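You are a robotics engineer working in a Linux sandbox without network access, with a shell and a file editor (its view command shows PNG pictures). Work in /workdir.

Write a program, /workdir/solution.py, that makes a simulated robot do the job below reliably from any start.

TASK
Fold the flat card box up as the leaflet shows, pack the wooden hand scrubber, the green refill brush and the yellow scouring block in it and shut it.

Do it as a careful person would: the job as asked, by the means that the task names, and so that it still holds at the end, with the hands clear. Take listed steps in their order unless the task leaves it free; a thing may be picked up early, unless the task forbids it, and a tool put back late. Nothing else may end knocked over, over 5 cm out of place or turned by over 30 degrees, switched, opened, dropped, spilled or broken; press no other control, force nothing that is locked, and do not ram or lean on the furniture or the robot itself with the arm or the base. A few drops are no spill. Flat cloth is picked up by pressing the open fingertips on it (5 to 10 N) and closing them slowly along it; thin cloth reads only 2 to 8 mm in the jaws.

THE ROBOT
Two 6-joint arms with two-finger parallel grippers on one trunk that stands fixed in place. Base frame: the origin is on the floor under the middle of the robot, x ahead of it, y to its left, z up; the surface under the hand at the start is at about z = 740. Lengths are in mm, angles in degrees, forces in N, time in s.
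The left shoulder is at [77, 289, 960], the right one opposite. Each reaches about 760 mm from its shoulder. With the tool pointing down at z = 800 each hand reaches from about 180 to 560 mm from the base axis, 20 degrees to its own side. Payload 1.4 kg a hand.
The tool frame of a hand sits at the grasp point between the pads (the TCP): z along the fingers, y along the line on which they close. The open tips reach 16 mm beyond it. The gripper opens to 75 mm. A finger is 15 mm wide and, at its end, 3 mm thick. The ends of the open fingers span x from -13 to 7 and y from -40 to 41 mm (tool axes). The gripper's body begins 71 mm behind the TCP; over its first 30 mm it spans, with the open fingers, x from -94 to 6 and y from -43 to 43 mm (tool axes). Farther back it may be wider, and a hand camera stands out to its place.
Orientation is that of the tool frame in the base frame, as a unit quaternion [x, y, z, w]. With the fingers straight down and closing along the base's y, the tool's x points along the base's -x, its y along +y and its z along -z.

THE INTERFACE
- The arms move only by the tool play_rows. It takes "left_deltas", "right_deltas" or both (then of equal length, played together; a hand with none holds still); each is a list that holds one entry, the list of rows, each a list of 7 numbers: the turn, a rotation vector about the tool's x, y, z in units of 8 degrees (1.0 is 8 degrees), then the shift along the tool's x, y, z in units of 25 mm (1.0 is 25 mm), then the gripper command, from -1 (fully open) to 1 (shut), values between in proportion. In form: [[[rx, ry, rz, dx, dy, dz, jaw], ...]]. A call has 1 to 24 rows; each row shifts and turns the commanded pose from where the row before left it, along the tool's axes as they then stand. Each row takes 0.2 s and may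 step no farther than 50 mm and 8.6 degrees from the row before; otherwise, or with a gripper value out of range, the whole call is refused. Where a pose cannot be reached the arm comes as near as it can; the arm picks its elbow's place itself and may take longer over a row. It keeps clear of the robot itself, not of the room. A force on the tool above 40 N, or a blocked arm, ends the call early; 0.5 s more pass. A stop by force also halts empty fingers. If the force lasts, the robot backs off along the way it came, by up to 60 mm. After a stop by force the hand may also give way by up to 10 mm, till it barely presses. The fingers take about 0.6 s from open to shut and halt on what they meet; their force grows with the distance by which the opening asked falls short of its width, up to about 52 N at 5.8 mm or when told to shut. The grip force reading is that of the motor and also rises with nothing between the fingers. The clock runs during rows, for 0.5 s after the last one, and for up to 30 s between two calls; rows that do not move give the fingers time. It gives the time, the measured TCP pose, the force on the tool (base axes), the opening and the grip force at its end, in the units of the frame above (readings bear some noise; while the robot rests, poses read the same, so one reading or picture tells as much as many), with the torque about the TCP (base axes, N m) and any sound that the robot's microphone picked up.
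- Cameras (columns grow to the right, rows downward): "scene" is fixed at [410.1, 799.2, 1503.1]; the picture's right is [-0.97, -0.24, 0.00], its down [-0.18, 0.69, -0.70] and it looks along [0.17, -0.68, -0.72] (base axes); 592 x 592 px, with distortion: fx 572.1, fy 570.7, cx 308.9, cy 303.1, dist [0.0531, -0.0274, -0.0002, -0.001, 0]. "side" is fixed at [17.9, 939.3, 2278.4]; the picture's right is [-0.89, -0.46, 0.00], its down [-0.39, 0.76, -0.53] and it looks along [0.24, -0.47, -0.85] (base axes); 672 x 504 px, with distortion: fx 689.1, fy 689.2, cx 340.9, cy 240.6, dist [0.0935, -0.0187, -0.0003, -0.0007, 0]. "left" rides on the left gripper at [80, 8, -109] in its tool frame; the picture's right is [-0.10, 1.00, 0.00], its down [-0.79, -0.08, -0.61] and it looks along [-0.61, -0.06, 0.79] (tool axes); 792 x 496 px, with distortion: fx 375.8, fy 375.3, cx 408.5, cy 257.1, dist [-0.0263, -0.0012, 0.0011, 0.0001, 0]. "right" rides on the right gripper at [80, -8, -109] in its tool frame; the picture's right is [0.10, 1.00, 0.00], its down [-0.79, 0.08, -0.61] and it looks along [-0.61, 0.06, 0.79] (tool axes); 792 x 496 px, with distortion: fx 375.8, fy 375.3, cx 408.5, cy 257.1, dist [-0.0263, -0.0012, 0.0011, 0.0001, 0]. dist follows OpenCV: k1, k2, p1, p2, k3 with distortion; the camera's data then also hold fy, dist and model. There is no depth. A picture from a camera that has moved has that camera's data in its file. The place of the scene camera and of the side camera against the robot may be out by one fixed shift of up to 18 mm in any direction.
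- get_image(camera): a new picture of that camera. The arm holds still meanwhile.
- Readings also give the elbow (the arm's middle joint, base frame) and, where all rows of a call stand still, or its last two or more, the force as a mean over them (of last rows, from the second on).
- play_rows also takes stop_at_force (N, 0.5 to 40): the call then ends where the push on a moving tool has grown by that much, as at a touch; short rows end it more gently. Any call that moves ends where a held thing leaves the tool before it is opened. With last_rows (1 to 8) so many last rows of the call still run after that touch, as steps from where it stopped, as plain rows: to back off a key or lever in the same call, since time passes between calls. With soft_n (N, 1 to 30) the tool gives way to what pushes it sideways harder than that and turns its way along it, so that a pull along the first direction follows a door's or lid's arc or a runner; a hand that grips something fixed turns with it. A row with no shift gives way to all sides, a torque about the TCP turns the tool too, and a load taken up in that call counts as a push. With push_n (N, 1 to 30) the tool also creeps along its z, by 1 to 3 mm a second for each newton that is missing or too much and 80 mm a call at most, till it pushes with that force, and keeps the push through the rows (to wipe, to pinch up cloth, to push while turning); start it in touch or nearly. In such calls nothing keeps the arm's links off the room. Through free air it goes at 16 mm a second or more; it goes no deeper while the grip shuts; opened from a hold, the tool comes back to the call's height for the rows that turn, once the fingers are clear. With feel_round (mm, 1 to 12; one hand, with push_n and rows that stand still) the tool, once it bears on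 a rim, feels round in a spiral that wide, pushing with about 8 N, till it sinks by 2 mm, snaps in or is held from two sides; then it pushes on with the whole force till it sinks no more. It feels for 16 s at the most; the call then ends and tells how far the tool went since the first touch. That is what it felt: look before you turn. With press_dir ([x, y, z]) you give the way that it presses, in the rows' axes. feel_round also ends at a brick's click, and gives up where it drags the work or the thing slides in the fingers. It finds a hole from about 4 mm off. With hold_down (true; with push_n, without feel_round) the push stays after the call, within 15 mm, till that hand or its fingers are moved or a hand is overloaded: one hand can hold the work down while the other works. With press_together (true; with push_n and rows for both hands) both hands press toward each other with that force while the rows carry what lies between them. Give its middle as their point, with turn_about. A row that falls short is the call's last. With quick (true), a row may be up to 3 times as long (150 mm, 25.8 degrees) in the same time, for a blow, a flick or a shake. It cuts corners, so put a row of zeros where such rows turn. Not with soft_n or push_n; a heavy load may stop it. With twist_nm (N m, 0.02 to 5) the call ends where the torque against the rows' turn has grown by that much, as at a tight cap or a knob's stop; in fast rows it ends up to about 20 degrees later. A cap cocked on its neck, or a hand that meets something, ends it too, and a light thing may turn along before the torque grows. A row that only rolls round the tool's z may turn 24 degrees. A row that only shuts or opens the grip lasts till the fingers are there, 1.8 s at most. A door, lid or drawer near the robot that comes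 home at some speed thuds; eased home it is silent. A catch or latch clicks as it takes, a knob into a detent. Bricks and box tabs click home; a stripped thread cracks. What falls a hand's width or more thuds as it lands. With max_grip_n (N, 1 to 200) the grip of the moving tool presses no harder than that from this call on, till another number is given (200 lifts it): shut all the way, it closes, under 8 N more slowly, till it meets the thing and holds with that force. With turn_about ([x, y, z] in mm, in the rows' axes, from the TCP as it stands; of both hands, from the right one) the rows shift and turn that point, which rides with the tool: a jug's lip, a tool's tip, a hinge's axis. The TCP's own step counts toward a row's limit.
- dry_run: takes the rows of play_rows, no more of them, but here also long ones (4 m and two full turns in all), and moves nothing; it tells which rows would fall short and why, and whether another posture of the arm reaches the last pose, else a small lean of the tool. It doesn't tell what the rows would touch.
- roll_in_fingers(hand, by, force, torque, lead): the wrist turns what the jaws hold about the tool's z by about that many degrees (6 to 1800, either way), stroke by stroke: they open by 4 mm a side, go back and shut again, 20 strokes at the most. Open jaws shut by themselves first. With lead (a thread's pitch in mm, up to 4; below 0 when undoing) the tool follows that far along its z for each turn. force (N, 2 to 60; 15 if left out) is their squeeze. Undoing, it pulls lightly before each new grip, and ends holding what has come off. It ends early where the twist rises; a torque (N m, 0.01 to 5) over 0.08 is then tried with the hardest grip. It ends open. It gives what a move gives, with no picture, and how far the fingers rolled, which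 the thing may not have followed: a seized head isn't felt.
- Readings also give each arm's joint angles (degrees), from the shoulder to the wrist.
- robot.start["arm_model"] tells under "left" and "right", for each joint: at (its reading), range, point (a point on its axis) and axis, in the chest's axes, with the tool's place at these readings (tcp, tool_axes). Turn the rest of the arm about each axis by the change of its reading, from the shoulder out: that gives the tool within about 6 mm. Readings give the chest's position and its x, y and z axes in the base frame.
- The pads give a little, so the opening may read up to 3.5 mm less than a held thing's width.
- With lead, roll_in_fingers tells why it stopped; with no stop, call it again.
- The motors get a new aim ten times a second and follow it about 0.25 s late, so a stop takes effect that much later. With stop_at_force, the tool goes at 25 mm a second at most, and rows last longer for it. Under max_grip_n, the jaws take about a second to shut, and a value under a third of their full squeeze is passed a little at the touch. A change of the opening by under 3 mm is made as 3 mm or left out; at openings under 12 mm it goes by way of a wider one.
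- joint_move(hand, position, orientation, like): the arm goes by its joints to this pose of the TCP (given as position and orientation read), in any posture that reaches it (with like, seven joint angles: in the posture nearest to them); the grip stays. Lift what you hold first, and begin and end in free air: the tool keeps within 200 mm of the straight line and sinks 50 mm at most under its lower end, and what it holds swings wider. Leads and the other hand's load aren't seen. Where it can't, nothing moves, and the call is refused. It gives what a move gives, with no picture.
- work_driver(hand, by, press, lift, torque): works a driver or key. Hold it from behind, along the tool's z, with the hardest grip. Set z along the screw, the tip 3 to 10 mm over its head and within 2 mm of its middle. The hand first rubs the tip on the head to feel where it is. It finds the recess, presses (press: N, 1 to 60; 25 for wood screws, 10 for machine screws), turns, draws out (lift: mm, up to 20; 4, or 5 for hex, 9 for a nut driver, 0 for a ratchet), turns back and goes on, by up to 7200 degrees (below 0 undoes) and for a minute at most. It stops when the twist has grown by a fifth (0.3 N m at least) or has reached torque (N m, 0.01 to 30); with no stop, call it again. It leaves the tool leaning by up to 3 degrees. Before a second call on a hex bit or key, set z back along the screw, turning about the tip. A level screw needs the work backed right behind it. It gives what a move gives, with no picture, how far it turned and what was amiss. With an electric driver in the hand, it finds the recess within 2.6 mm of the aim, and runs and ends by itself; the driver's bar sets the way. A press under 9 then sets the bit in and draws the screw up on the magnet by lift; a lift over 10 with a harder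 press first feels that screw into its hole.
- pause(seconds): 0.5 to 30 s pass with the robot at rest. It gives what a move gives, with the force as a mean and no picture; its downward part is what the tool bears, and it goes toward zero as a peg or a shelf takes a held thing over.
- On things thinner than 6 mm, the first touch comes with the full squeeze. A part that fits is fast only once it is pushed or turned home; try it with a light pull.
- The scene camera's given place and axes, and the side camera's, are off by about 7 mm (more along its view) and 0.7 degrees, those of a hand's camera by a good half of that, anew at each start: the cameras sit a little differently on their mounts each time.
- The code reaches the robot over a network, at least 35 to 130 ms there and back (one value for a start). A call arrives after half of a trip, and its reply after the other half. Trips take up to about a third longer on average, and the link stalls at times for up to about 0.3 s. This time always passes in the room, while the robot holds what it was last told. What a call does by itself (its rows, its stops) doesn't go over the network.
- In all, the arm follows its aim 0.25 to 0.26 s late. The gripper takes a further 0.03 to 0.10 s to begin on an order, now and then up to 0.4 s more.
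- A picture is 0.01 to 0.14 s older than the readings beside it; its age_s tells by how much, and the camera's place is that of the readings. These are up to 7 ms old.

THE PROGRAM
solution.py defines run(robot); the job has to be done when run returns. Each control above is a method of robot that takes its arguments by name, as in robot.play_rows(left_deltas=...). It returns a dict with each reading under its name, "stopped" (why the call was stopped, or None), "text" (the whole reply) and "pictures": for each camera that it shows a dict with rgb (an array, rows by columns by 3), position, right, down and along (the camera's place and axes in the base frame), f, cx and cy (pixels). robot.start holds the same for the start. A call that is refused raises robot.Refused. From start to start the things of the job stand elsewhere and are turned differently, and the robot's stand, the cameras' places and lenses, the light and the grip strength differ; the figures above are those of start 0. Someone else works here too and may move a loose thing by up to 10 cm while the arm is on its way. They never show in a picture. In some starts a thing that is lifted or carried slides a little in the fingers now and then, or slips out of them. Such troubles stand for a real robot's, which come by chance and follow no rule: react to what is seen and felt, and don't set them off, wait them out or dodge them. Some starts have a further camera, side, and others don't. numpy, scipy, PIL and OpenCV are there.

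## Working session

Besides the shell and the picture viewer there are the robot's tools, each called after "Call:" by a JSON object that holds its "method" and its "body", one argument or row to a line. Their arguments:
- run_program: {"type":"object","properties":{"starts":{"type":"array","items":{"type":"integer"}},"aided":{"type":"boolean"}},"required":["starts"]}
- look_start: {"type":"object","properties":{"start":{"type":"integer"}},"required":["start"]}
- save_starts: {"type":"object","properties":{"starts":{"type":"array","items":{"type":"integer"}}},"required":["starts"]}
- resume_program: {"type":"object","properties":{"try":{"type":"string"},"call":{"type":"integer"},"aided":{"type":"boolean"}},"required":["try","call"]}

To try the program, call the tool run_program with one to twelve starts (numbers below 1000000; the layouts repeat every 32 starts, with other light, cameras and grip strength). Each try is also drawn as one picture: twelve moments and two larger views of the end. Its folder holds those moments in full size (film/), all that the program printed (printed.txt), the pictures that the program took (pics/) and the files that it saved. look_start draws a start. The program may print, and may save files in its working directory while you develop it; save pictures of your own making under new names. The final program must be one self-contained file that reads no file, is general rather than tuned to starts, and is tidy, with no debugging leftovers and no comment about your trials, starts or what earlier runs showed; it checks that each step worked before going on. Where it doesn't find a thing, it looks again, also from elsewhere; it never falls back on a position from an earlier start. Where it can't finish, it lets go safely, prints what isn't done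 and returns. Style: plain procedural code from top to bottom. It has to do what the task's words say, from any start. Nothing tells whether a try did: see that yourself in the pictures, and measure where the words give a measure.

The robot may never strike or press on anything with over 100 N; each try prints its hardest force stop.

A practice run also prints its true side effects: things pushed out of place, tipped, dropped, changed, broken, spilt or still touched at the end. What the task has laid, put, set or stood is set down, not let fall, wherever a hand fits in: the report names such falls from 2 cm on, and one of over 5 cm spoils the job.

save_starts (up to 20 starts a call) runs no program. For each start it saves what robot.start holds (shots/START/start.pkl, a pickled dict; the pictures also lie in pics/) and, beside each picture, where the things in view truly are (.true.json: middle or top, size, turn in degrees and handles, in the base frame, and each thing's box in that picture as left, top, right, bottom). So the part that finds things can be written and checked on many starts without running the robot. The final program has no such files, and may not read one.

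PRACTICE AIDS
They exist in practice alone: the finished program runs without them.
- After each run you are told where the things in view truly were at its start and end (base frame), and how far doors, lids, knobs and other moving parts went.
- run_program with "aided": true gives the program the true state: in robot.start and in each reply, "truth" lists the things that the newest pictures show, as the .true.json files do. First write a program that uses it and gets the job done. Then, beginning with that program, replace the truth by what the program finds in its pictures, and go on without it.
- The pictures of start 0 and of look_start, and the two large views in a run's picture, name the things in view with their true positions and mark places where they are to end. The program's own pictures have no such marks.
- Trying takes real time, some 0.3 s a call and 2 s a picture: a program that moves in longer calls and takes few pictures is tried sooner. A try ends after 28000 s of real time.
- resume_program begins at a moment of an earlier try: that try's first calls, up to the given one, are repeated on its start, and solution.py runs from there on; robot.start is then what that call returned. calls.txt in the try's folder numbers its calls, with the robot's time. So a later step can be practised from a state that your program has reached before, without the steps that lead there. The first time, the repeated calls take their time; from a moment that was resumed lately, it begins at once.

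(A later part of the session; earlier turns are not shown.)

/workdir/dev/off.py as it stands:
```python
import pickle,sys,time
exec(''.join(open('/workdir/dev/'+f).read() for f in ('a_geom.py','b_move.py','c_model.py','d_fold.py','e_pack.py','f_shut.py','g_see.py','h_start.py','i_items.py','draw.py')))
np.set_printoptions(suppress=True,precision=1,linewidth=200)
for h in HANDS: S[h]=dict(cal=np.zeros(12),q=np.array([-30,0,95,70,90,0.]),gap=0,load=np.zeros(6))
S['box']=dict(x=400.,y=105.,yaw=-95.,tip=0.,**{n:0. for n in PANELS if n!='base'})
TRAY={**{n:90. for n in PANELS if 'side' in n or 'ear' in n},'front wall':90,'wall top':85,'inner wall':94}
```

```bash
cd /workdir/dev && cat g_see.py h_start.py
```

```text
# ---------------------------------------------------------------- pictures

def camera_pose(picture):
    T = shift(picture['position'])
    T[:3, :3] = Rotation.from_matrix(np.transpose([picture[axis] for axis in ('right', 'down', 'along')])).as_matrix()
    return T


def pixels(view, X, pose=None):
    """Where points appear in a view."""
    X = apply(inv(view['pose'] if pose is None else pose), X)
    x, y = np.moveaxis(np.clip(X[..., :2] / np.maximum(X[..., 2:], 1), -2, 2), -1, 0)
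    k1, k2, p1, p2, k3 = view.get('dist', [0] * 5)
    r2 = np.minimum(x * x + y * y, 2)
    gain = 1 + r2 * (k1 + r2 * (k2 + r2 * k3))
    return vec(view['f'] * (x * gain + 2 * p1 * x * y + p2 * (r2 + 2 * x * x)) + view['cx'],
               view.get('fy', view['f']) * (y * gain + 2 * p2 * x * y + p1 * (r2 + 2 * y * y)) + view['cy'])


def sample(image, at):
    return map_coordinates(image, [at[..., 1], at[..., 0]], order=1)


def make_view(picture, pose):
    """Adds the brightness, two colour measures that shade leaves alone, and where no arm is in the way."""
    red, green, blue = np.moveaxis(np.log(cv2.GaussianBlur(picture['rgb'].astype(np.float32), (0, 0), .9) + 8), -1, 0)
    view = dict(picture, pose=pose, light=green, warm=red - green, tone=green - .45 * red - .55 * blue)
    view['open'] = np.pad(np.ones(np.array(red.shape) - 6, np.float32), 3)
    for h in HANDS:
        middles, radii = arm_balls(h, S[h]['q'], S[h]['gap'])
        for X, at, r in zip(apply(inv(pose), middles), pixels(view, middles), radii):
            if X[2] > r + 30 and norm(X[:2]) < 1.6 * X[2]:
                cv2.circle(view['open'], at.astype(int).tolist(), int(view['f'] * (r + 6) / X[2]) + 2, 0, -1)
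    return view


def take_picture(camera):
    reply = S['robot'].get_image(camera=camera)
    listen(reply)
    return reply['pictures'][camera]


def take_view(h):
    picture = take_picture(h)
    return dict(make_view(picture, true_pose(h) @ S[h]['mount']), hand=h, q=S[h]['q'])


def peak(strength, offsets):
    """For each row, the place and the height of its highest hump."""
    top = strength.max(1)
    weights = np.maximum(strength - .6 * top[:, None], 0) * (np.abs(offsets - offsets[strength.argmax(1), None]) < 3)
    return weights @ offsets / (weights.sum(1) + 1e-9), top


def robust_step(J, miss, scale, sigma, prior, spread):
    """The step that best takes out these misses and the priors' misses, heedless of outliers, with its covariance."""
    step = np.zeros(len(prior))
    for widen in (3, 2, 1.4, 1, 1, 1):
        weights = 1 / (1 + ((miss - J @ step) / (scale * widen))**2)**2 / sigma**2
        covariance = inv(J.T @ (J * weights[:, None]) + np.diag(spread**-2.))
        step = covariance @ (J.T @ (weights * miss) + prior / spread**2)
    return step, covariance


# ---------------------------------------------------------------- finding the box in pictures

WIDE = (20, 14, 10, 7, 5, 4, 4)  # pixels searched for an edge, round by round


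def panel_model(name):
    """The planes that bound a panel, and points with their directions along its rim."""
    corners = np.c_[PANELS[name][3], np.zeros(len(PANELS[name][3]))]
    planes, points, ways = [(0, 0, 1, -CARD), (0, 0, -1, 0)], [], []
    for a, b in zip(corners, np.roll(corners, -1, 0)):
        way = (b - a) / norm(b - a)
        planes.append((way[1], -way[0], 0, way[0] * a[1] - way[1] * a[0]))
        for X in a + np.arange(4, norm(b - a) - 3, 7)[:, None] * way:
            on_tab = X[1] < -187 and 33 < abs(X[0]) < 74
            if not on_tab:
                points.append(X)
                ways.append(way)
    return np.array(planes, float), np.array(points), np.array(ways)


MODELS = {name: panel_model(name) for name in PANELS}


def cast(eye, targets, poses):
    """How far along the way from the eye to each target the box is met (1 at the target), and its normal there."""
    depth, normals = np.full(len(targets), np.inf), np.zeros((len(targets), 3))
    for name, T in poses.items():
        planes = MODELS[name][0] @ inv(T)
        rate = (targets - eye) @ planes[:, :3].T + 1e-9
        t = -(planes[:, :3] @ eye + planes[:, 3]) / rate
        enter = np.where(rate < 0, t, 0)
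        near = enter.max(1)
        met = (near < np.where(rate > 0, t, np.inf).min(1)) & (near < depth)
        depth[met], normals[met] = near[met], planes[enter[met].argmax(1), :3]
    return depth, normals


def box_edges(view, box, names=PANELS):
    """Points of the box's edges that a view should show: their panel, place on the blank, place in the room, the way
    across the edge (outward on the silhouette), and whether they are on the silhouette."""
    poses, eye = panel_poses(box), view['pose'][:3, 3]
    rims = [(name, z) for name in names for z in (0, CARD / 2, CARD)]
    panel = np.concatenate([[list(PANELS).index(name)] * len(MODELS[name][1]) for name, _ in rims])
    flat = np.vstack([MODELS[name][1] + z * UP for name, z in rims])
    X = np.vstack([apply(poses[name], MODELS[name][1] + z * UP) for name, z in rims])
    across = np.cross(X - eye, np.vstack([MODELS[name][2] @ poses[name][:3, :3].T for name, _ in rims]))
    steep = norm(across) / norm(X - eye) > .25
    across /= norm(across)[:, None]
    shown = steep & (sample(view['open'], pixels(view, X)) > .99)
    panel, flat, X, across = panel[shown], flat[shown], X[shown], across[shown]
    depth, normals = cast(eye, (X + np.multiply.outer([-4, -.4, .4, 4], across)).reshape(-1, 3), poses)
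    met, normals = np.isfinite(depth).reshape(4, -1), normals.reshape(4, -1, 3)
    behind = (np.minimum(depth, 9).reshape(4, -1) - 1) * norm(X - eye)
    middle = flat[:, 2] == CARD / 2
    on_table = eye[0] + (X[:, 0] - eye[0]) * (eye[2] - TABLE) / np.maximum(eye[2] - X[:, 2], 1) > S['edge'] + 5
    outer = ~middle & on_table & (met[0] == met[1]) & (met[2] == met[3]) & (met[1] != met[2])
    inner = middle & met.all(0) & (np.abs(behind[1:3].min(0)) < 5) & ((normals[0] * normals[3]).sum(1) < .8)
    across[met[3]] *= -1
    return [part[outer | inner] for part in (panel, flat, X, across, outer)]


def edge_profiles(view, X, across, outer, reach):
    """The edges' pixels and normals, offsets along these, and how strong an edge there is at each (1 is plain)."""
    at = pixels(view, X)
    normal = pixels(view, X + across) - at
    normal /= norm(normal)[:, None]
    offsets = np.arange(-reach - 2, reach + 2.1, .5)
    grid = at[:, None] + offsets[:, None] * normal[:, None] + np.multiply.outer([-2, 0, 2], normal[:, None, ::-1] * [1, -1])
    tone, light, free = (sample(view[key], grid).mean(0) for key in ('tone', 'light', 'open'))
    strength = np.where(outer[:, None], (tone[:, :-8] - tone[:, 8:]) / .06, np.abs(light[:, :-8] - light[:, 8:]) / .2)
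    return at, normal, offsets[4:-4], strength * (np.minimum(free[:, :-8], free[:, 8:]) > .99)


def fit_box(views, box, spreads, camera_spread=(1.5, .3), reaches=(14, 10, 7, 5, 4, 4)):
    """Adjusts the named values of the box's state, each within its spread, and the cameras' poses to the pictures.
    Gives the state, the cameras' poses, the covariance and, for each view, which silhouette points were found."""
    keys, prior = list(spreads), np.array([box[key] for key in spreads], float)
    n, about = len(keys), np.array([0, 0, 150.])
    spread = np.r_[list(spreads.values()), np.tile(np.repeat(camera_spread, 3), len(views))]
    x = np.zeros(len(spread))
    for reach in reaches:
        varied = {**box, **dict(zip(keys, (prior + x[:n] + np.eye(n + 1, n, -1) * .1).T))}
        poses = np.stack([np.broadcast_to(T, (n + 1, 4, 4)) for T in panel_poses(varied).values()], 1)
        rows, found = [], []
        for i, view in enumerate(views):
            own = slice(n + 6 * i, n + 6 * i + 6)
            cameras = [view['pose'] @ nudge(x[own] + step, about) for step in np.eye(7, 6, -1) * .1]
            view = dict(view, pose=cameras[0])
            panel, flat, X, across, outer = box_edges(view, {**box, **dict(zip(keys, prior + x[:n]))})
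            at, normal, offsets, strength = edge_profiles(view, X, across, outer, reach)
            miss, top = peak(strength * (1 - .3 * (offsets / reach)**2), offsets)
            J = np.zeros((len(X), len(x)))
            moved = np.einsum('knij,nj->kni', poses[1:, panel, :3], np.c_[flat, np.ones(len(X))])
            J[:, :n] = ((pixels(view, moved) - at) * normal).sum(-1).T * 10
            J[:, own] = ((pixels(view, X, np.array(cameras[1:])) - at) * normal).sum(-1).T * 10
            rows.append((J[top > .5], miss[top > .5], np.where(outer, 1, 2.5)[top > .5]))
            found.append(((top > .5) & (np.abs(miss) < 2))[outer])
        J, miss, loose = join(*rows)
        step, covariance = robust_step(J, miss, max(reach / 3, 1.5) * np.sqrt(loose), 1.5 * loose, -x, spread)
        x += step
    cameras = [view['pose'] @ nudge(x[n + 6 * i:n + 6 * i + 6], about) for i, view in enumerate(views)]
    return {**box, **dict(zip(keys, prior + x[:n]))}, cameras, covariance, found


def scan_angle(views, box, names, angles):
    """The angle, the same for these creases, at which their panels' edges stand out best."""
    moving = [name for name, (parent, *_) in PANELS.items() if name in names or parent in names]
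    scores = np.zeros(len(angles))
    for i, angle in enumerate(angles):
        for view in views:
            _, _, X, across, outer = box_edges(view, {**box, **dict.fromkeys(names, angle)}, moving)
            scores[i] += (np.minimum(edge_profiles(view, X, across, outer, 3)[3].max(1, initial=0), 1.2) - .45).sum()
    return angles[scores.argmax()]


def locate_box(views, box, shifts, turns):
    """The state, of those shifted and turned by so much, whose silhouette parts card from table best."""
    probes = []
    for view in views:
        eye, poses = view['pose'][:3, 3], panel_poses(box)
        X = apply(blank_pose(box), np.mgrid[-210:211:15, -250:381:15, 3:4].reshape(3, -1).T)
        met = np.isfinite(cast(eye, X, poses)[0]).reshape(29, -1).astype(np.uint8)
        band = cv2.morphologyEx(met, cv2.MORPH_GRADIENT, np.ones((5, 5))).ravel() > 0
        probes.append((apply(inv(blank_pose(box)), X[band]), met.ravel()[band] * 2. - 1))

    def score(P):
        total = 0
        for view, (X, sign) in zip(views, probes):
            at = pixels(view, apply(blank_pose(dict(zip(PLACE, P.T))), X))
            tone, free = sample(view['tone'], at), sample(view['open'], at) * (sample(view['light'], at) > 3.7)
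            level = (tone * free).sum(1, keepdims=True) / (free.sum(1, keepdims=True) + 1)
            total = total + (np.clip(tone - level, -.04, .04) * free) @ sign
        return total

    steps = np.arange(-shifts, shifts + 1, 25)
    grid = vec(*np.meshgrid(steps, steps, np.arange(-turns, turns + 1, 10))).reshape(-1, 3) + [box['x'], box['y'], box['yaw']]
    scores = np.concatenate([score(part) for part in np.array_split(grid, len(grid) // 500 + 1)])
    best, _ = max((search(score, P - [25, 25, 10], P + [25, 25, 10]) for P in grid[np.argsort(-scores)[:3]]), key=lambda r: r[1])
    return {**box, 'x': best[0], 'y': best[1], 'yaw': wrap(best[2])}


# ---------------------------------------------------------------- learning the hands' errors and the room

FINGER_OUTLINE = np.array([(10.43, 65.19, -67.67), (8.59, 44.35, -12.76), (8.06, 39.81, 15.39), (6.82, 37.48, 15.48),
                           (-4.24, 37.41, 15.2), (-38.49, 37.6, -28.85)])  # open jaws, tool frame
FINGER_SPANS = [(.35, .9, 8), (.1, .92, 8), (.35, .65, 2), (.2, .8, 4), (.05, .6, 8)]
CAL_SPREAD = np.array([.6, .6, .6, 3, 2, 3, 12, 12, 8, 1.5, 1.5, 1.5])
CAL_VIEWS = [  # point of the blank; the camera's lean ahead, lean to its own side, roll and distance
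    ((0, 60), (-10, 30, 0, 330)), ((-40, -40), (10, 5, -60, 220)), ((40, 120), (-35, 15, 50, 220)),
    ((0, 60), (0, 55, 40, 380)), ((0, 140), (20, 35, -20, 230)), ((40, -30), (-25, -15, 10, 220)),
    ((0, 40), (-35, 40, -50, 270))]


def fit_mount(view, mount):
    """The camera's pose in the tool frame, from the open fingers' outline, and the share of that which was found."""
    ways = np.repeat(np.diff(FINGER_OUTLINE, axis=0), [n for *_, n in FINGER_SPANS], 0)
    X = np.vstack([np.linspace(a + (b - a) * t0, a + (b - a) * t1, n)
                   for a, b, (t0, t1, n) in zip(FINGER_OUTLINE, FINGER_OUTLINE[1:], FINGER_SPANS)])
    sign = np.repeat([1, -1], len(X))
    X, ways = np.vstack([X, X * [1, -1, 1]]), np.vstack([ways, ways * [1, -1, 1]])
    grey, x = cv2.GaussianBlur(view['rgb'].mean(2), (0, 0), .7), np.zeros(6)
    for reach in (30, 15, 8, 5, 3, 3):
        poses = np.array([nudge(x + step, mount[:3, 3]) @ mount for step in np.eye(7, 6, -1) * .1])
        at, *moved = pixels(view, X, poses)
        normal = (pixels(view, X + ways / 100, poses[0]) - at)[:, ::-1] * [-1, 1]
        normal *= (sign / norm(normal))[:, None]
        offsets = np.arange(-reach - 1.5, reach + 1.6, .25)
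        level = sample(grey, at[:, None] + offsets[:, None] * normal[:, None])
        inside, outside = level[:, :-12], level[:, 12:]
        miss, top = peak((outside - inside) * (inside < np.maximum(60, .6 * outside)), offsets[6:-6])
        J = ((np.array(moved) - at) * normal).sum(-1).T * 10
        x += robust_step(J[top > 18], miss[top > 18], max(reach / 3, 1), .5, -x, np.repeat([10, .5], 3))[0]
    return np.mean((top > 18) & (np.abs(miss) < .7)), nudge(x, mount[:3, 3]) @ mount


def find_blank(views):
    """The flat blank's state, wherever it lies, and the number of its outline's points that were found."""
    def found(box):
        return sum(fit_box([view], locate_box([view], box, 50, 10), {}, (15, 3), WIDE)[3][0].sum() for view in views)

    flat = dict.fromkeys(['tip', *list(PANELS)[1:]], 0.)
    boxes = [locate_box(views, dict(flat, x=430, y=100, yaw=yaw), 275, 40) for yaw in (0, 90, 180, -90)]
    return max(((box, found(box)) for box in boxes), key=lambda pair: pair[1])


def viewpoint(h, target, wanted, other=None, slack=(30, 30, 60, 80)):
    """Joint angles that turn the camera on the target, as near as can be to the wanted leans, roll and distance."""
    wanted = np.multiply(wanted, [1, SIDE[h], SIDE[h], 1])

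    def postures(P):
        return joints(h, shift(target) @ leaning(P) @ shift(vec(0, 0, -P[..., 3])) @ ry(20) @ shift(-S[h]['mount'][:3, 3]))

    def score(P):
        q = postures(P)
        return 3 * merit(q, clearance(h, q, 75, other=other), 50) - (((P - wanted) / slack)**2).sum(1)

    return postures(search(score, wanted - [45, 45, 130, 20], wanted + [45, 45, 130, 150])[0])


def fit_arms(sightings):
    """Fits both arms' errors and the blank's place to sightings of hand, joints, camera pose over the blank and its
    covariance. Gives the sightings' misses in standard deviations."""
    noise, about = np.diag(np.repeat([1.2, .35], 3)**2), shift([0, 0, 150])

    def misses(x):
        B, cal, rows = blank_pose(dict(zip(PLACE, x[24:]))), dict(left=x[:12], right=x[12:24]), []
        for h, q, camera, covariance in sightings:
            D = inv(B @ camera @ about) @ true_pose(h, q, cal[h]) @ S[h]['mount'] @ about
            rows.append(np.linalg.solve(np.linalg.cholesky(covariance + noise), np.r_[D[:3, 3], turn_of(D)]))
        return np.array(rows)

    x = np.r_[S['left']['cal'], S['right']['cal'], [S['box'][key] for key in PLACE]]
    x = least_squares(lambda x: np.r_[misses(x).ravel(), x[:24] / np.tile(CAL_SPREAD, 2)], x, loss='soft_l1').x
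    S['left']['cal'], S['right']['cal'] = x[:12], x[12:24]
    S['box'].update(zip(PLACE, x[24:]))
    return np.abs(misses(x)).max(1)


def calibrate():
    """Looks at the flat blank from many postures. Gives the views, or None if they disagree."""
    sightings, views, best = [], [], {h: 0 for h in HANDS}
    for h, series in (('left', CAL_VIEWS[:3]), ('right', CAL_VIEWS), ('left', CAL_VIEWS[3:])):
        park(OTHER[h])
        for point, wanted in series:
            travel(h, viewpoint(h, apply(blank_pose(), [*point, 0]), wanted), 75)
            view = take_view(h)
            share, mount = fit_mount(view, inv(read_pose(h)) @ camera_pose(view))
            if share > best[h]:
                best[h], S[h]['mount'] = share, mount
            box = locate_box([view], S['box'], 100, 30)
            _, (camera,), covariance, (found,) = fit_box([view], box, {}, (15, 3), WIDE)
            debug('  cal view', h, found.sum(), len(found), np.sqrt(np.diag(covariance)), 'mount', round(share, 2))
            if found.sum() > max(40, .6 * len(found)):
                sightings.append((h, view['q'], inv(blank_pose(box)) @ camera, covariance))
                views.append(view)
                misses = fit_arms(sightings)
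    enough = all(sum(view['hand'] == h for view in views) >= 4 for h in HANDS)
    debug('cal', S['left']['cal'], S['right']['cal'], len(views), misses)
    if enough and (misses > 4).sum() < 2:
        return [dict(view, pose=blank_pose() @ camera) for view, (_, _, camera, _), miss in zip(views, sightings, misses) if miss < 4]


def footprint(box, names=PANELS):
    """The cells of the grid over which these panels are."""
    cells = np.zeros(GRID.shape[:2], np.uint8)
    for name, T in panel_poses(box).items():
        if name in names:
            corners = apply(T, [(*corner, 0) for corner in PANELS[name][3]])
            cv2.fillConvexPoly(cells, cell_of(corners)[:, ::-1].round().astype(np.int32), 1)
    return cells > 0


def survey(views):
    """Maps the table's near edge and how far each place is from anything but bare table."""
    blank = footprint(S['box'])
    near = distance_transform_edt(~blank) * 5
    bare = np.zeros(blank.shape, bool)
    for view in views:
        at = pixels(view, GRID)
        warm = sample(view['warm'], at)
        shown = (sample(view['open'], at) > .99) & (sample(view['light'], at) > 3.5) & (norm(GRID - view['pose'][:3, 3]) < 2.7 * (view['pose'][2, 3] - TABLE))
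        ring = shown & (near > 15) & (near < 70)
        if ring.sum() > 100:
            bare |= shown & (np.abs(warm - np.percentile(warm[ring], 70) + .02) < .11)
    bare = binary_opening(binary_closing(bare | blank, iterations=1), iterations=3)
    wood = (bare & (near > 20)).sum(1) * 5
    S['edge'] = GRID[np.argmax(wood > 200), 0, 0]
    bare |= GRID[..., 0] < S['edge'] + 25
    low = np.min([norm(GRID - S[name][:3, 3]) for name in ITEMS], 0) < 140
    S['clutter'] = [(26, distance_transform_edt(bare) * 5), (60, distance_transform_edt(bare | low) * 5)]


def start_up(robot):
    S.update(robot=robot, clicks=0, clutter=[], edge=0, loose=set(), overfolded={}, packed=[])
    for h in HANDS:
        S[h] = dict(cal=np.zeros(12), load=np.zeros(6), gap=75)
    read(robot.start)
    pictures = robot.start['pictures']
    for h in HANDS:
        S[h].update(command=S[h]['q'], mount=inv(read_pose(h)) @ camera_pose(pictures[h]))
    views = [make_view(pictures[camera], camera_pose(pictures[camera])) for camera in ('scene', 'left')]
    for _ in range(3):
        S['box'], found = find_blank(views)
        debug('blank', found, [round(S['box'][key]) for key in PLACE])
        views = found > 120 and calibrate()
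        if views:
            break
        for h in HANDS:
            travel(h, viewpoint(h, (430, 100 * SIDE[h], TABLE), (-10, 25, 0, 380), other_arm(h)))
        scene = take_picture('scene')
        views = [make_view(scene, camera_pose(scene)), take_view('left'), take_view('right')]
    else:
        raise Setback('the flat box was not found')
    for name in ITEMS:
        views += find_item(name, views)
    scene = take_picture('scene')
    survey(views + [make_view(scene, camera_pose(scene))])
```

```bash
cd /workdir/dev && cat i_items.py j_look.py; for f in e12.py e13.py e16.py e17.py e19.py e20.py e21.py e22.py e23.py e24.py maps.py pr.sh ck.sh sheet.py vlib.py; do echo "#### $f"; cat $f; done
```

```text
# ---------------------------------------------------------------- finding the things to pack

def prism(length, width, bottom, top):
    """The corners of a block, or points round a disc where length and width are the same."""
    a = np.arange(0, 360, 20)
    plan = vec(cosd(a), sind(a)) if length == width else np.array([(1, 1), (1, -1), (-1, -1), (-1, 1)])
    return np.vstack([np.c_[plan * [length / 2, width / 2], np.full(len(plan), z)] for z in (bottom, top)])


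ITEMS = {  # width, the part that stands out in a picture, place and turn in the box
    'yellow scouring block': (45, prism(75, 45, 0, 20), (-41, 4), 90),
    'green refill brush': (49, prism(48, 48, 0, 20), (26, 33), 0),
    'wooden hand scrubber': (32, prism(70, 24, 14, 20), (35, -20), 0)}


def patches(view, name, floor):
    """The pixels and the middle of each patch of about a thing's size that is dark like the scrubber's bristles,
    or yellow-green like the other two things."""
    shown = view['open'] > .99
    if 'scrubber' in name:
        light = np.where(shown, view['light'], np.median(view['light'][shown]))
        contrast = (cv2.medianBlur((light * 45).astype(np.uint8), 151) / 45 - light) / .4
    else:
        contrast = (view['tone'] - np.median(view['tone'][shown])) / .15
    at = pixels(view, GRID + (floor - TABLE + 12) * UP)
    for level in (.65, 1, 1.4):
        marks = binary_opening(binary_fill_holes((contrast > level) & shown), iterations=2)
        labels = cv2.connectedComponents(marks.astype(np.uint8))[1]
        on_table = map_coordinates(labels, [at[..., 1], at[..., 0]], order=0)
        areas = np.bincount(on_table.ravel()) * 25 / np.ptp(ITEMS[name][1][:, :2], axis=0).prod()
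        for label in np.flatnonzero((areas > .65) & (areas < 2.4)):
            yield *np.nonzero(labels == label), GRID[on_table == label][:, :2].mean(0)


def spot_item(view, name, floor=TABLE + 4):
    """How well the best patch of a view has the thing's shape, and the thing's pose there."""
    corners, best = ITEMS[name][1], (0, None)
    for rows, columns, (x, y) in patches(view, name, floor):
        origin = np.array([columns.min(), rows.min()]) - 30
        patch = np.zeros((np.ptp(rows) + 60, np.ptp(columns) + 60), np.uint8)
        patch[rows - origin[1], columns - origin[0]] = 1

        def poses(P):
            return shift(vec(P[..., 0], P[..., 1], floor)) @ rz(P[..., 2])

        def overlap(outline):
            hull = cv2.convexHull(((outline - origin) * 16).astype(np.int32))
            drawn = cv2.fillConvexPoly(0 * patch, hull, 1, shift=4)
            return np.count_nonzero(drawn & patch) / np.count_nonzero(drawn | patch)

        P, share = search(lambda P: np.array([overlap(outline) for outline in pixels(view, apply(poses(P), corners))]),
                          (x - 8, y - 8, -100), (x + 8, y + 8, 100))
        whole = sample(view['open'], pixels(view, apply(poses(P), corners * 1.1))).min() > .99
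        if whole and share > best[0]:
            best = share, poses(P)
    return best


def find_item(name, views=()):
    """Finds a thing in these views, or else in new ones from more and more places. Gives the new views."""
    middle = S[name][:3, 3] if name in S else (420, -150, TABLE)
    places = [(middle, (-15, 10, 0, 260)), (middle, (-20, 25, 60, 380)), ((300, -200, TABLE), (10, 10, -50, 330)),
              ((560, -150, TABLE), (-30, 10, 0, 350)), ((420, 100, TABLE), (-10, 30, 0, 350))]
    new = []
    while True:
        spots = [spot_item(view, name) for view in (new[-1:] or views) if view['hand'] == 'right']
        share, pose = max(spots, key=lambda spot: spot[0], default=(0, None))
        debug('spot', name, round(share, 2), share and pose[:2, 3])
        if share > .8:
            S[name] = pose
            return new
        if not places:
            raise Setback(f'the {name} was not found')
        travel('right', viewpoint('right', *places.pop(0), other_arm('right')), 0)
        new.append(take_view('right'))


# ---------------------------------------------------------------- keeping track of the box

LOOKS = [(-10, 30, 0, 340), (-30, 15, 50, 400), (10, 40, -50, 400)]


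def box_middle():
    return np.mean([apply(T, RIM[name]).mean(0) for name, T in panel_poses().items()], 0)


def share_found(found):
    return sum(f.sum() for f in found) / (sum(len(f) for f in found) + 1)


def track(views, box, worked):
    """Fits the box to the views; the creases just worked are searched over their whole range."""
    place = dict(x=12, y=12, yaw=5)
    box = fit_box(views, box, place, reaches=(20, 14, 10, 7))[0]
    for names, angles in worked:
        box.update(dict.fromkeys(names, scan_angle(views, box, names, angles)))
    loose = {name: 5 for name in sorted(S['loose']) if box[name] != 0}
    box, _, _, found = fit_box(views, box, {**place, **loose}, reaches=(10, 7, 5, 4, 4))
    if box['tip']:
        box['tip'] = box['back wall'] = (box['tip'] + box['back wall']) / 2
    return box, share_found(found)


def look(worked=()):
    """Finds the box anew with both hands' cameras, from other places if need be."""
    S['loose'].update(name for names, _ in worked for name in names)
    for wanted in LOOKS:
        for h in HANDS:
            travel(h, viewpoint(h, box_middle(), wanted, other_arm(h)), 0)
        views = [take_view(h) for h in HANDS]
        debug_views(views, worked)
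        box, share = track(views, S['box'], worked)
        if share < .7:
            box, share = max((box, share), track(views, locate_box(views, S['box'], 125, 40), worked), key=lambda pair: pair[1])
        debug_box('look %.2f' % share, box)
        if share > .55:
            S['box'] = box
            return
    raise Setback('the box is not to be seen as it should be')


def approach(h, T, gap):
    """Goes to a pose near the box and makes sure from there that the box is where it was."""
    travel(h, joints(h, T), gap)
    view = take_view(h)
    box, _, _, (found,) = fit_box([view], S['box'], dict(x=4, y=4, yaw=2))
    debug_views([view], None)
    debug_box('glance %s %d/%d' % (h, found.sum(), len(found)), box, False)
    if len(found) > 25 and found.mean() < .3 or norm((blank_pose(box) - blank_pose())[:3, 3]) > 12:
        raise Setback('the box has moved')
    S['box'] = box
#### e12.py

def ear_push(h, name, goal=153, low=9, r=47):
    side = PANELS[name][0]; out = crease_frame(side)[:3, 0]; out = box_pose()[:3, :3] @ out
    t = PANELS[name][1][1]; s = np.sign(PANELS[name][3][0][0])
    along = apply(inv(crease_frame(name)), [s * (96.5 + low), 100 * t, 1.5])[1]
    heading = rz(atand(out[1], out[0]))
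    A = np.arange(-25, goal + 1, 6.)
    def poses(P, a):
        pts = arc(name, a, r, along); pts[..., 2] = np.maximum(pts[..., 2], TABLE + 9)
        n = apply(hinge(name), vec(sind(a), 0, -cosd(a))) - hinge(name)[:3, 3]
        k = np.clip((a - 50) / 90, 0, 1)
        lean = P[..., 0] * (1 - k) + P[..., 3] * k
        return shift(pts + 4 * n) @ heading @ rx(-P[..., 1]) @ ry(lean) @ rz(P[..., 2]) @ DOWN @ shift(-TIP)
    def score(P):
        total = -((P[:, 0] - 25) / 50)**2 - ((P[:, 3] + 5) / 50)**2 - (P[:, 1] / 60)**2
        for a in (-15., 30., 90., goal):
            q = joints(h, poses(P, np.full(len(P), a)))
            total += merit(q, clearance(h, q, 0, with_angle(name, max(a, 0)), None, tips=False, skip=[name] if a > 60 else []), 4) / 2
        return total
    best, v = search(score, (10, -30, -180, -20), (40, 30, 180, 30)); print('==', name, best.round(), round(v, 2))
    path = poses(np.tile(best, (len(A), 1)), A)
    T, _ = plan_hold(OTHER[h], swept_balls(h, path[::5], 0), [S['angles'], with_angle(name, goal)], (-60, -120), (60, 160))
    hold(OTHER[h], T, 20)
    travel(h, joints(h, shift(60 * UP) @ path[0]), 0); go(h, path[0], exact=True)
    for i in range(1, len(path), 6):
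        servo(h, path[i:i + 6], most=6); show('ear %d' % A[min(i + 5, len(A) - 1)], h, h, take=False)
    ease_off(h, path[::-1][:14]); go(h, shift(70 * UP) @ true_pose(h)); show('done', h, h)
    park(h); let_go(OTHER[h]); park(OTHER[h])

def run(robot):
    restore(robot, '019_start12/ck_sides.pkl')
    ear_push('right', 'right back ear')
    h, name = 'left', 'left side'
    v, h, pose_at, _ = plan_pinch(h, name, (-135, 0), (1, 0), 100)
    T, _ = plan_hold('right', swept_balls(h, pose_at([45, 80, 120]), 60), [S['angles'], with_angle(name, 120)], (-60, -40), (60, 40))
    hold('right', T, 20)
    travel(h, joints(h, backed(pose_at(78), 45)), 60); go(h, pose_at(78))
    for a in (60, 92, 45, 92, 120):
        go(h, pose_at(S['angles'][name])); set_gap(h, 0)
        follow(h, joints(h, pose_at(np.linspace(S['angles'][name], a, 6))))
        servo(h, pose_at([a]), most=8); show('at %d' % a, h, h, take=False)
        set_gap(h, 75); go(h, pose_at(75)); show('rest', h, h)
    go(h, backed(pose_at(75), 45)); park(h); let_go('right'); park('right')
    ear_push('left', 'left front ear')
#### e13.py

def step(plan, act, name, goal, hands=HANDS, **k):
    _, h, P, T = max((plan(h, name, **k) for h in hands), key=lambda p: p[0])
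    print('==', name, h, round(_, 2))
    hold(OTHER[h], T, hinge(name)[:3, 0] * 2.5 * name.endswith('side')); show('held', cam=OTHER[h]); act(h, name, P, goal); show('done', h, h)
    park(h); let_go(OTHER[h]); park(OTHER[h])

def run(robot):
    restore(robot, '009_start12/ck_cal.pkl')
    for h in HANDS: step(plan_side, fold_side, h + ' side', 150, [h])
    carry(list(np.linspace(S['box'], [400, 105, -95], 12)), ['left side', 'right side']); show('carried'); checkpoint('sides')
    for h in HANDS:
        for e in (' front ear', ' back ear'): step(plan_ear, fold_ear, h + e, 157)
    show('ears'); checkpoint('ears')
#### e16.py


def run(robot):
    restore(robot, '039_start12/ck_seated.pkl')
    S['angles'].update({'front wall': 90, 'wall top': 90, 'inner wall': 90})
    h = 'left'
    T = box_pose() @ shift([-25, -30, 20]) @ rz(-90) @ ry(-10) @ DOWN @ shift(-TIP)
    print(joints(h, T), T[:3, 0])
    travel(h, joints(h, backed(T, 70)), 75); go(h, T, exact=True); show('inside', h, h, take=False)
    go(h, backed(T, 70)); park(h)
    h = 'right'
    T = pusher('front wall', face('front wall', S['angles'], 9, 0, -5), 0, 0, np.array(-1), 0)
    print(joints(h, T))
    travel(h, joints(h, backed(T, 70)), 30); go(h, T, exact=True); show('around', h, h, take=False)
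    for gap in (12, 9, 6, 0, 14):
        set_gap(h, gap); show('gap %d %.1f %.0fN' % (gap, S['reply'][h + '_finger_gap'], S['reply'][h + '_gripper_force']), h, h, take=False)
    set_gap(h, 30)
    go(h, backed(T, 70)); show('done', h, h); park(h); checkpoint('seated')
#### e17.py


def run(robot):
    restore(robot, '040_start12/ck_seated.pkl')
    S['box'].update({n: 90. for n in PANELS if 'side' in n or 'ear' in n}, **{'front wall': 90, 'wall top': 70, 'inner wall': 108})
    print(S['box'])
    show('begin')
    changes = [{'tip': 92, 'back wall': 92}, {'tip': 48, 'back wall': 48}]
    carry(changes)
    show('tipped'); checkpoint('tipped')
    carry([{'x': 300, 'y': 100, 'yaw': -92}])
    show('turned'); checkpoint('wingplace')
#### e19.py


def run(robot):
    restore(robot, '040_start12/ck_seated.pkl')
    S['box'].update({n: 90. for n in PANELS if 'side' in n or 'ear' in n}, **{'front wall': 90, 'wall top': 70, 'inner wall': 108})
    h = 'right'
    def at(z):
        return pusher('front wall', face('front wall', S['box'], z, 0, -5), 0, 0, np.array(-1), 0)
    travel(h, joints(h, backed(at(28), 60)), 30); go(h, at(28), exact=True); show('around', h, h, take=False)
    set_gap(h, 0, 10); set_gap(h, 0, 10); show('shut %.1f %.0fN' % (S['reply'][h + '_finger_gap'], S['reply'][h + '_gripper_force']), h, h, take=False)
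    for grip, push in ((10, 10), (10, 20), (7, 20), (5, 20)):
        set_gap(h, 0, grip)
        q = joints(h, true_pose(h))
        follow(h, [q] * 4, None, load_for(h, q, -push * UP))
        show('grip %d push %d gap %.1f %.0fN' % (grip, push, S['reply'][h + '_finger_gap'], S['reply'][h + '_gripper_force']), h, h, take=False)
    follow(h, joints(h, true_pose(h)[None]))
    set_gap(h, 30); show('open', h, h, take=False)
    go(h, backed(true_pose(h), 60), gap=30); set_gap(h, 0)
    T = pusher('front wall', face('front wall', S['box'], 56.5, 0, -6), 0, 0, np.array(-1), 0)
    go(h, backed(T, 8), exact=True)
    for push in (8, 15, 22):
        go(h, T, step=2, force=-push * UP); show('press %d' % push, h, h, take=False)
    go(h, backed(T, 60)); show('done', h, h); park(h); checkpoint('seated')
#### e20.py


def run(robot):
    restore(robot, '043_start12/ck_seated.pkl')
    S['box'].update({n: 90. for n in PANELS if 'side' in n or 'ear' in n}, **{'front wall': 90, 'wall top': 85, 'inner wall': 94})
    show('begin')
    carry([{'tip': 92, 'back wall': 92}, {'tip': 35, 'back wall': 35}, {'x': 300, 'y': 100, 'yaw': -92}])
    show('turned'); S['box']['back wall'] = S['box']['tip']; checkpoint('wingplace')
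    for h in HANDS:
        step(plan_side, fold_side, h + ' lid wing', 156, [h])
        checkpoint(h + 'wing')
#### e21.py


def run(robot):
    restore(robot, '045_start12/ck_leftwing.pkl')
    for h in HANDS[1:]:
        step(plan_side, fold_side, h + ' lid wing', 157, [h])
        checkpoint(h + 'wing')
#### e22.py


def run(robot):
    restore(robot, '047_start12/ck_rightwing.pkl')
    carry([{'x': 370, 'y': 100, 'yaw': -8}, {'tip': 58, 'back wall': 58}, {'tip': 46, 'back wall': 46}, {'tip': 0}])
    show('lowered'); show('lowered', cam='side'); checkpoint('lowered')
    step(plan_flap, fold_flap, 'lid flap', 0, ['left'])
    show('creased', cam='side'); checkpoint('creased')
#### e23.py

def run(robot):
    restore(robot, '048_start12/ck_creased.pkl')
    for name, x, y, yaw in (('wooden hand scrubber', 410, -338, 14), ('green refill brush', 397, -254, 0), ('yellow scouring block', 379, -171, 7)):
        S[name] = shift([x, y, 744]) @ rz(yaw)
    for name in ('yellow scouring block', 'green refill brush', 'wooden hand scrubber'):
        pack(name)
    park('right'); show('packed'); show('packed', cam='side'); checkpoint('packed')
#### e24.py

def run(robot):
    restore(robot, '049_start12/ck_packed.pkl')
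    _, h, P, Q, T = plan_shut('left')
    hold(OTHER[h], T, force=14); show('held', OTHER[h], OTHER[h])
    S['force'] = lower_lid(h, P); S['plan'] = h, P, Q
    show('lowered', h, h, take=False)
    let_go(OTHER[h]); show('let go', h, OTHER[h], take=False); checkpoint('astride')
    tuck_flap(h, P, Q); checkpoint('tucked')
#### maps.py
exec(open('/workdir/dev/off.py').read())
import itertools,builtins
print=lambda *a,**k:None
F={n:0. for n in PANELS if n!='base'}
SID={'left side':88,'right side':88,**{n:-15 for n in PANELS if 'ear' in n}}
def val(plan,name,st,hands=HANDS):
    S['box']=dict(F,tip=0,**st); return max((plan(h,name)[0],h[0]) for h in hands)
def out(*a): builtins.print(*a,flush=True)
if sys.argv[1]=='A':
  for yaw in (-120,-105,-90,-75,-60):
    for x in (350,400,450):
      o=''
      for y in (100,180,260):
        p=dict(x=x,y=y,yaw=yaw)
        r=[val(plan_side,h+' side',p) for h in HANDS]+[val(plan_ear,h+' '+e+' ear',dict(SID,**p)) for h in HANDS for e in ('front','back')]
        o+=' | '+' '.join('%3.0f%s'%(-10*max(v,-9.9),h) for v,h in r)
      out(yaw,x,o)
else:
  for yaw in (-45,-30,-15,0,15,30):
    for x in (350,400,450):
      out('front',yaw,x,' '.join('%3.0f%s'%(-10*max(v,-9.9),h) for y in (60,130,200,270) for v,h in [val(plan_front,'front wall',dict(TRAY,x=x,y=y,yaw=yaw,**dict.fromkeys(FRONT,0)))]))
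  for yaw in (-110,-90,-70):
    for x in (260,300,340,380):
      o=''
      for y in (60,130,200,270):
        S['box']=dict(F,**TRAY); S['box'].update(x=x,y=y,yaw=yaw,tip=34,**{'back wall':34})
        o+=' | '+' '.join('%3.0f%s'%(-10*max(v,-9.9),h) for s in HANDS for v,h in [max((plan_side(g,s+' lid wing')[0],g[0]) for g in HANDS)])
      out('wing',yaw,x,o)
  for yaw in (-30,-15,0,15):
    for x in (350,390,430):
      o=''
      for y in (60,130,200):
        p=dict(TRAY,x=x,y=y,yaw=yaw,**{'left lid wing':90,'right lid wing':90,'back wall':33})
        a=val(plan_flap,'lid flap',p,['left'])[0]; S['box'].update({'back wall':39,'lid':30,'lid flap':45})
        o+=' | %3.0f %3.0f'%(-10*max(a,-9.9),-10*max(plan_shut('left')[0],-9.9))
      out('flap/shut',yaw,x,o)
#### pr.sh
#!/bin/bash
# newest run's prints, shortened
d=$(ls -d /workdir/runs/${1:-}*|tail -1); grep -vE '^\s+(~|\^|File "<|File "/opt)' $d/log.txt | grep -E "${2:-.}" | cut -c1-${3:-230}
#### ck.sh
#!/bin/bash
# list checkpoints of a run with call numbers
d=$(ls -d /workdir/runs/$1*|head -1); grep CHECKPOINT $d/log.txt | while read a n t; do echo "$d ck_$n call $(awk -v t=$t '$2==t{print $1}' $d/calls.txt|tail -1)"; done
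#### sheet.py
import sys,glob,cv2,numpy as np
# usage: sheet.py run pattern [cols] [cellw] [x0 y0 x1 y1]
d=sorted(glob.glob('/workdir/runs/%s*'%sys.argv[1]))[0]; F=[]
for p in sys.argv[2].split(','): F+=sorted(glob.glob(d+'/'+p+'*.png'))
cols=int(sys.argv[3]) if len(sys.argv)>3 else 3; w=int(sys.argv[4]) if len(sys.argv)>4 else 520
ims=[]
for f in F:
    im=cv2.imread(f)
    if len(sys.argv)>5: x0,y0,x1,y1=map(int,sys.argv[5:9]); im=im[y0:y1,x0:x1]
    im=(255*(im/255.)**.75).astype(np.uint8); im=cv2.resize(im,(w,int(im.shape[0]*w/im.shape[1])),interpolation=cv2.INTER_CUBIC if w>im.shape[1] else cv2.INTER_AREA)
    cv2.putText(im,f.split('/')[-1][:-4],(4,16),0,.55,(0,255,255),1,cv2.LINE_AA); ims.append(im)
h=max(i.shape[0] for i in ims); W=np.zeros((h*((len(ims)+cols-1)//cols),w*min(cols,len(ims)),3),np.uint8)
for k,im in enumerate(ims): W[k//cols*h:k//cols*h+im.shape[0],k%cols*w:k%cols*w+w]=im
cv2.imwrite('/tmp/a.png',W)
#### vlib.py
import json,glob,pickle,numpy as np,cv2
def load(s): return pickle.load(open(f'/workdir/shots/{s}/start.pkl','rb'))
def truth(s):
    T={}
    for f in glob.glob(f'/workdir/shots/{s}/pics/*.true.json'):
        for t in json.load(open(f))['things']: T[t['name']]=t
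    return T
def boxpose(T):
    b=T['flat card box']; c=np.array(b['centre'][:2])
    P=[np.array(T['flat card box '+n][k][:2])-c for n in ['front wall','wall top','inner wall','back wall','lid','lid flap'] if 'flat card box '+n in T for k in ('pivot','centre')]
    u=np.linalg.svd(np.array(P))[2][0]
    y0=np.radians(b['yaw']); ey=np.array([-np.sin(y0),np.cos(y0)])
    if u@ey<0:u=-u
    return c[0],c[1],np.arctan2(-u[0],u[1])
def proj(p,X):
    R=np.array([p['right'],p['down'],p['along']])
    Y=(X-np.array(p['position']))@R.T
    x=Y[...,0]/Y[...,2];y=Y[...,1]/Y[...,2]
    k1,k2,p1,p2,k3=p.get('dist',[0]*5)
    r2=x*x+y*y; g=1+k1*r2+k2*r2*r2+k3*r2**3
    xd=x*g+2*p1*x*y+p2*(r2+2*x*x); yd=y*g+p1*(r2+2*y*y)+2*p2*x*y
    return np.stack([p['f']*xd+p['cx'],p.get('fy',p['f'])*yd+p['cy']],-1)
def rect(p,pose,xr=(-180,180),yr=(-220,350),k=2,z=743):
    xs=np.arange(xr[0],xr[1],1/k); ys=np.arange(yr[1],yr[0],-1/k)
    X,Y=np.meshgrid(xs,ys); c,s=np.cos(pose[2]),np.sin(pose[2])
    W=np.stack([pose[0]+c*X-s*Y,pose[1]+s*X+c*Y,np.full_like(X,z)],-1)
    uv=proj(p,W).astype(np.float32)
    return cv2.remap(p['rgb'],uv[...,0],uv[...,1],cv2.INTER_CUBIC)
```

View /workdir/start0/pics/000_scene.png

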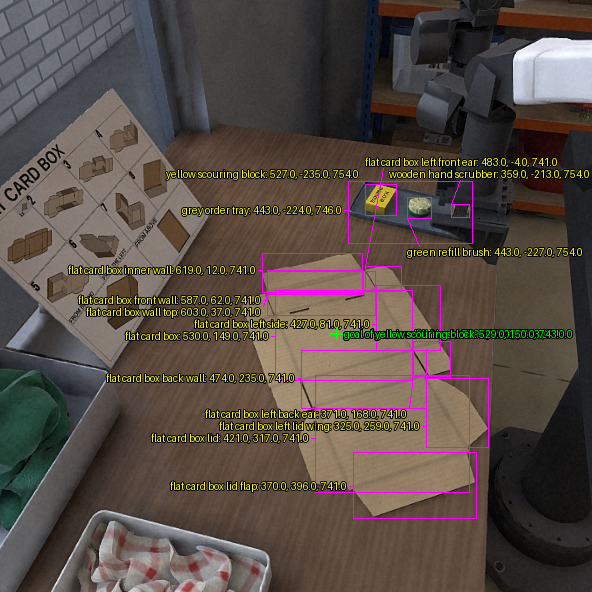

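```bash
cd /workdir && ls runs | tail -8; ls runs/052_start12 runs/052_start12/film; cat runs/052_start12/log.txt | cut -c1-220; cat dev/mk.sh; cat dev/t5.py dev/t4.py dev/t3.py
```

```text
045_start12
046_start12
047_start12
048_start12
049_start12
050_start12
051_start12
052_start12
runs/052_start12:
calls.txt
ck_shut.pkl
film
film.png
log.txt
pics
printed.txt
s00_pressing.png
s01_released.png
s02_k5.4_3.8N.png
s03_k5.6_3.2N.png
s04_k5.8_3.5N.png
s05_k6.0_3.4N.png
s06_press_3.png
s07_press_8.png
s08_press_15.png
s09_left_off.png
s10_off.png
s11_later.png
s12_later.png
s13_later.png
solution.py

runs/052_start12/film:
00_1447s.png
01_1447s.png
02_1524s.png
03_1524s.png
04_1524s.png
05_1524s.png
06_1606s.png
07_1606s.png
08_1606s.png
09_1606s.png
10_1649s.png
11_1649s.png
pressing box [367, 98, 741] -7.0 t0 LS=91 RS=89 RB=89 FW=90 WT=85 IW=94 BW=86 LID=81 FL=97 LW=89 RW=89 tip [-1.7 26.8 66.9] F [1.2 1.8 5.8]
released box [367, 98, 741] -7.0 t0 LS=91 RS=89 RB=89 FW=90 WT=85 IW=94 BW=87 LID=81 FL=93 LW=89 RW=88 tip [ -2.4 -78.3  65.9] F [ 2.9  3.6 -2. ]
k5.4 3.8N box [367, 98, 741] -7.0 t0 LS=91 RS=89 RB=89 FW=90 WT=85 IW=94 BW=87 LID=88 FL=91 LW=88 RW=88 tip [-1.2 27.9 60.1] F [ 2.4 -0.4  0.5]
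k5.6 3.2N box [367, 98, 741] -7.0 t0 LS=91 RS=89 RB=89 FW=90 WT=85 IW=94 BW=87 LID=88 FL=91 LW=88 RW=88 tip [-1.9 26.3 59.8] F [ 3.2 -1.   0.4]
k5.8 3.5N box [367, 98, 741] -7.0 t0 LS=91 RS=89 RB=89 FW=90 WT=85 IW=94 BW=88 LID=92 FL=88 LW=88 RW=88 tip [-2.2 26.  56.2] F [ 0.4 -0.5  3.7]
k6.0 3.4N box [367, 98, 741] -7.0 t0 LS=91 RS=89 RB=90 FW=90 WT=85 IW=94 BW=88 LID=93 FL=87 LW=88 RW=88 tip [-1.9 25.8 55.2] F [-3.2 -0.1  2.3]
press 3 box [367, 98, 741] -7.0 t0 LS=91 RS=90 RB=90 FW=90 WT=85 IW=94 BW=88 LID=95 FL=85 LW=88 RW=88 tip [ -1.9 -50.   50. ] F [-0.5 -1.1  4.5]
press 8 box [367, 98, 741] -7.0 t0 LS=91 RS=90 RB=90 FW=90 WT=85 IW=94 BW=88 LID=95 FL=85 LW=88 RW=88 tip [ -1.5 -48.8  52.3] F [-1.4 -1.   3.3]
press 15 box [367, 98, 741] -7.0 t0 LS=91 RS=90 RB=90 FW=90 WT=85 IW=94 BW=88 LID=95 FL=85 LW=88 RW=88 tip [ -1.8 -47.9  52.8] F [-3.4 -4.3 10.3]
left off box [367, 98, 741] -7.0 t0 LS=91 RS=90 RB=90 FW=90 WT=85 IW=94 BW=88 LID=95 FL=85 LW=88 RW=88 tip [ -1.8 -47.9  52.8] F [-2.7 -3.4 10.4]
off box [367, 98, 741] -8.0 t0 LS=91 RS=90 RB=90 FW=90 WT=85 IW=94 BW=88 LID=95 FL=85 LW=88 RW=88 tip [ -1.1 -45.3 103.3] F [-0.2 -0.1 -2.2]
later box [367, 98, 741] -8.0 t0 LS=91 BW=88 LID=95 MOVED [367.  98.  -8.   0.]
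later box [367, 98, 741] -8.0 t0 LS=91 BW=88 LID=95
later box [367, 98, 741] -8.0 t0 LS=91 BW=88 LID=95
CHECKPOINT shut 1648.8
#!/bin/bash
cd /workdir/dev; cat "$@" > ../solution.py; python3 -m py_compile ../solution.py
exec(open('/workdir/dev/off.py').read())
from vlib import load,truth,boxpose
name='wooden hand scrubber'; V=[]
for s in (0,3,7,9,10,12,14,15,16,18,19,20,22,26,27,28,29):
    st=load(s); read(st); T=truth(s)
    for h in HANDS: S[h]['gap']=75
    V.append(make_view(st['pictures']['right'],camera_pose(st['pictures']['right'])))
for d in ((72,25,12,20),(72,25,14,20),(74,26,14,20),(70,24,12,20),(70,24,14,20)):
    ITEMS[name]=(32,prism(*d),0,0); r=np.array([spot_item(v,name)[0] for v in V]); print(d,(r*100).round(),r.mean().round(3))
exec(open('/workdir/dev/off.py').read())
from vlib import load,truth,boxpose
for s in range(32):
    st=load(s); read(st); T=truth(s)
    for h in HANDS: S[h]['gap']=75
    o='%2d'%s; t0=time.time()
    for c in ('right','side'):
      v=make_view(st['pictures'][c],camera_pose(st['pictures'][c]))
      for n in ITEMS:
        sh,P=spot_item(v,n)
        o+=' | %.2f %3.0f %3.0f'%(sh,norm(P[:2,3]-T[n]['centre'][:2]),(atand(P[1,0],P[0,0])-T[n]['yaw']+90)%180-90 if 'green' not in n else 0) if sh else ' |      -      '
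    print(o,'%.1fs'%(time.time()-t0))
exec(open('/workdir/dev/off.py').read())
from vlib import load,truth,boxpose
ims=[]
for s in (0,1,2,3,5,6,8,11,13,17,20,23,25,29):
    st=load(s); read(st); T=truth(s)
    for h in HANDS: S[h]['gap']=75
    v=make_view(st['pictures']['right'],camera_pose(st['pictures']['right']))
    at=pixels(v,np.array(T['green refill brush']['centre'])); x0=int(np.clip(at[0]-130,0,792-260)); y0=int(np.clip(at[1]-110,0,496-220))
    c=np.s_[y0:y0+220,x0:x0+260]
    g=lambda a,lo,hi: cv2.cvtColor(np.clip((a[c]-lo)/(hi-lo)*255,0,255).astype(np.uint8),cv2.COLOR_GRAY2BGR)
    if len(ims)<8 and v['open'][int(np.clip(at[1],0,495)),int(np.clip(at[0],0,791))]: ims.append(np.vstack([v['rgb'][c][...,::-1],g(v['tone'],-.1,.4),g(v['light'],3,5)]))
sheet(ims,8,250)
```

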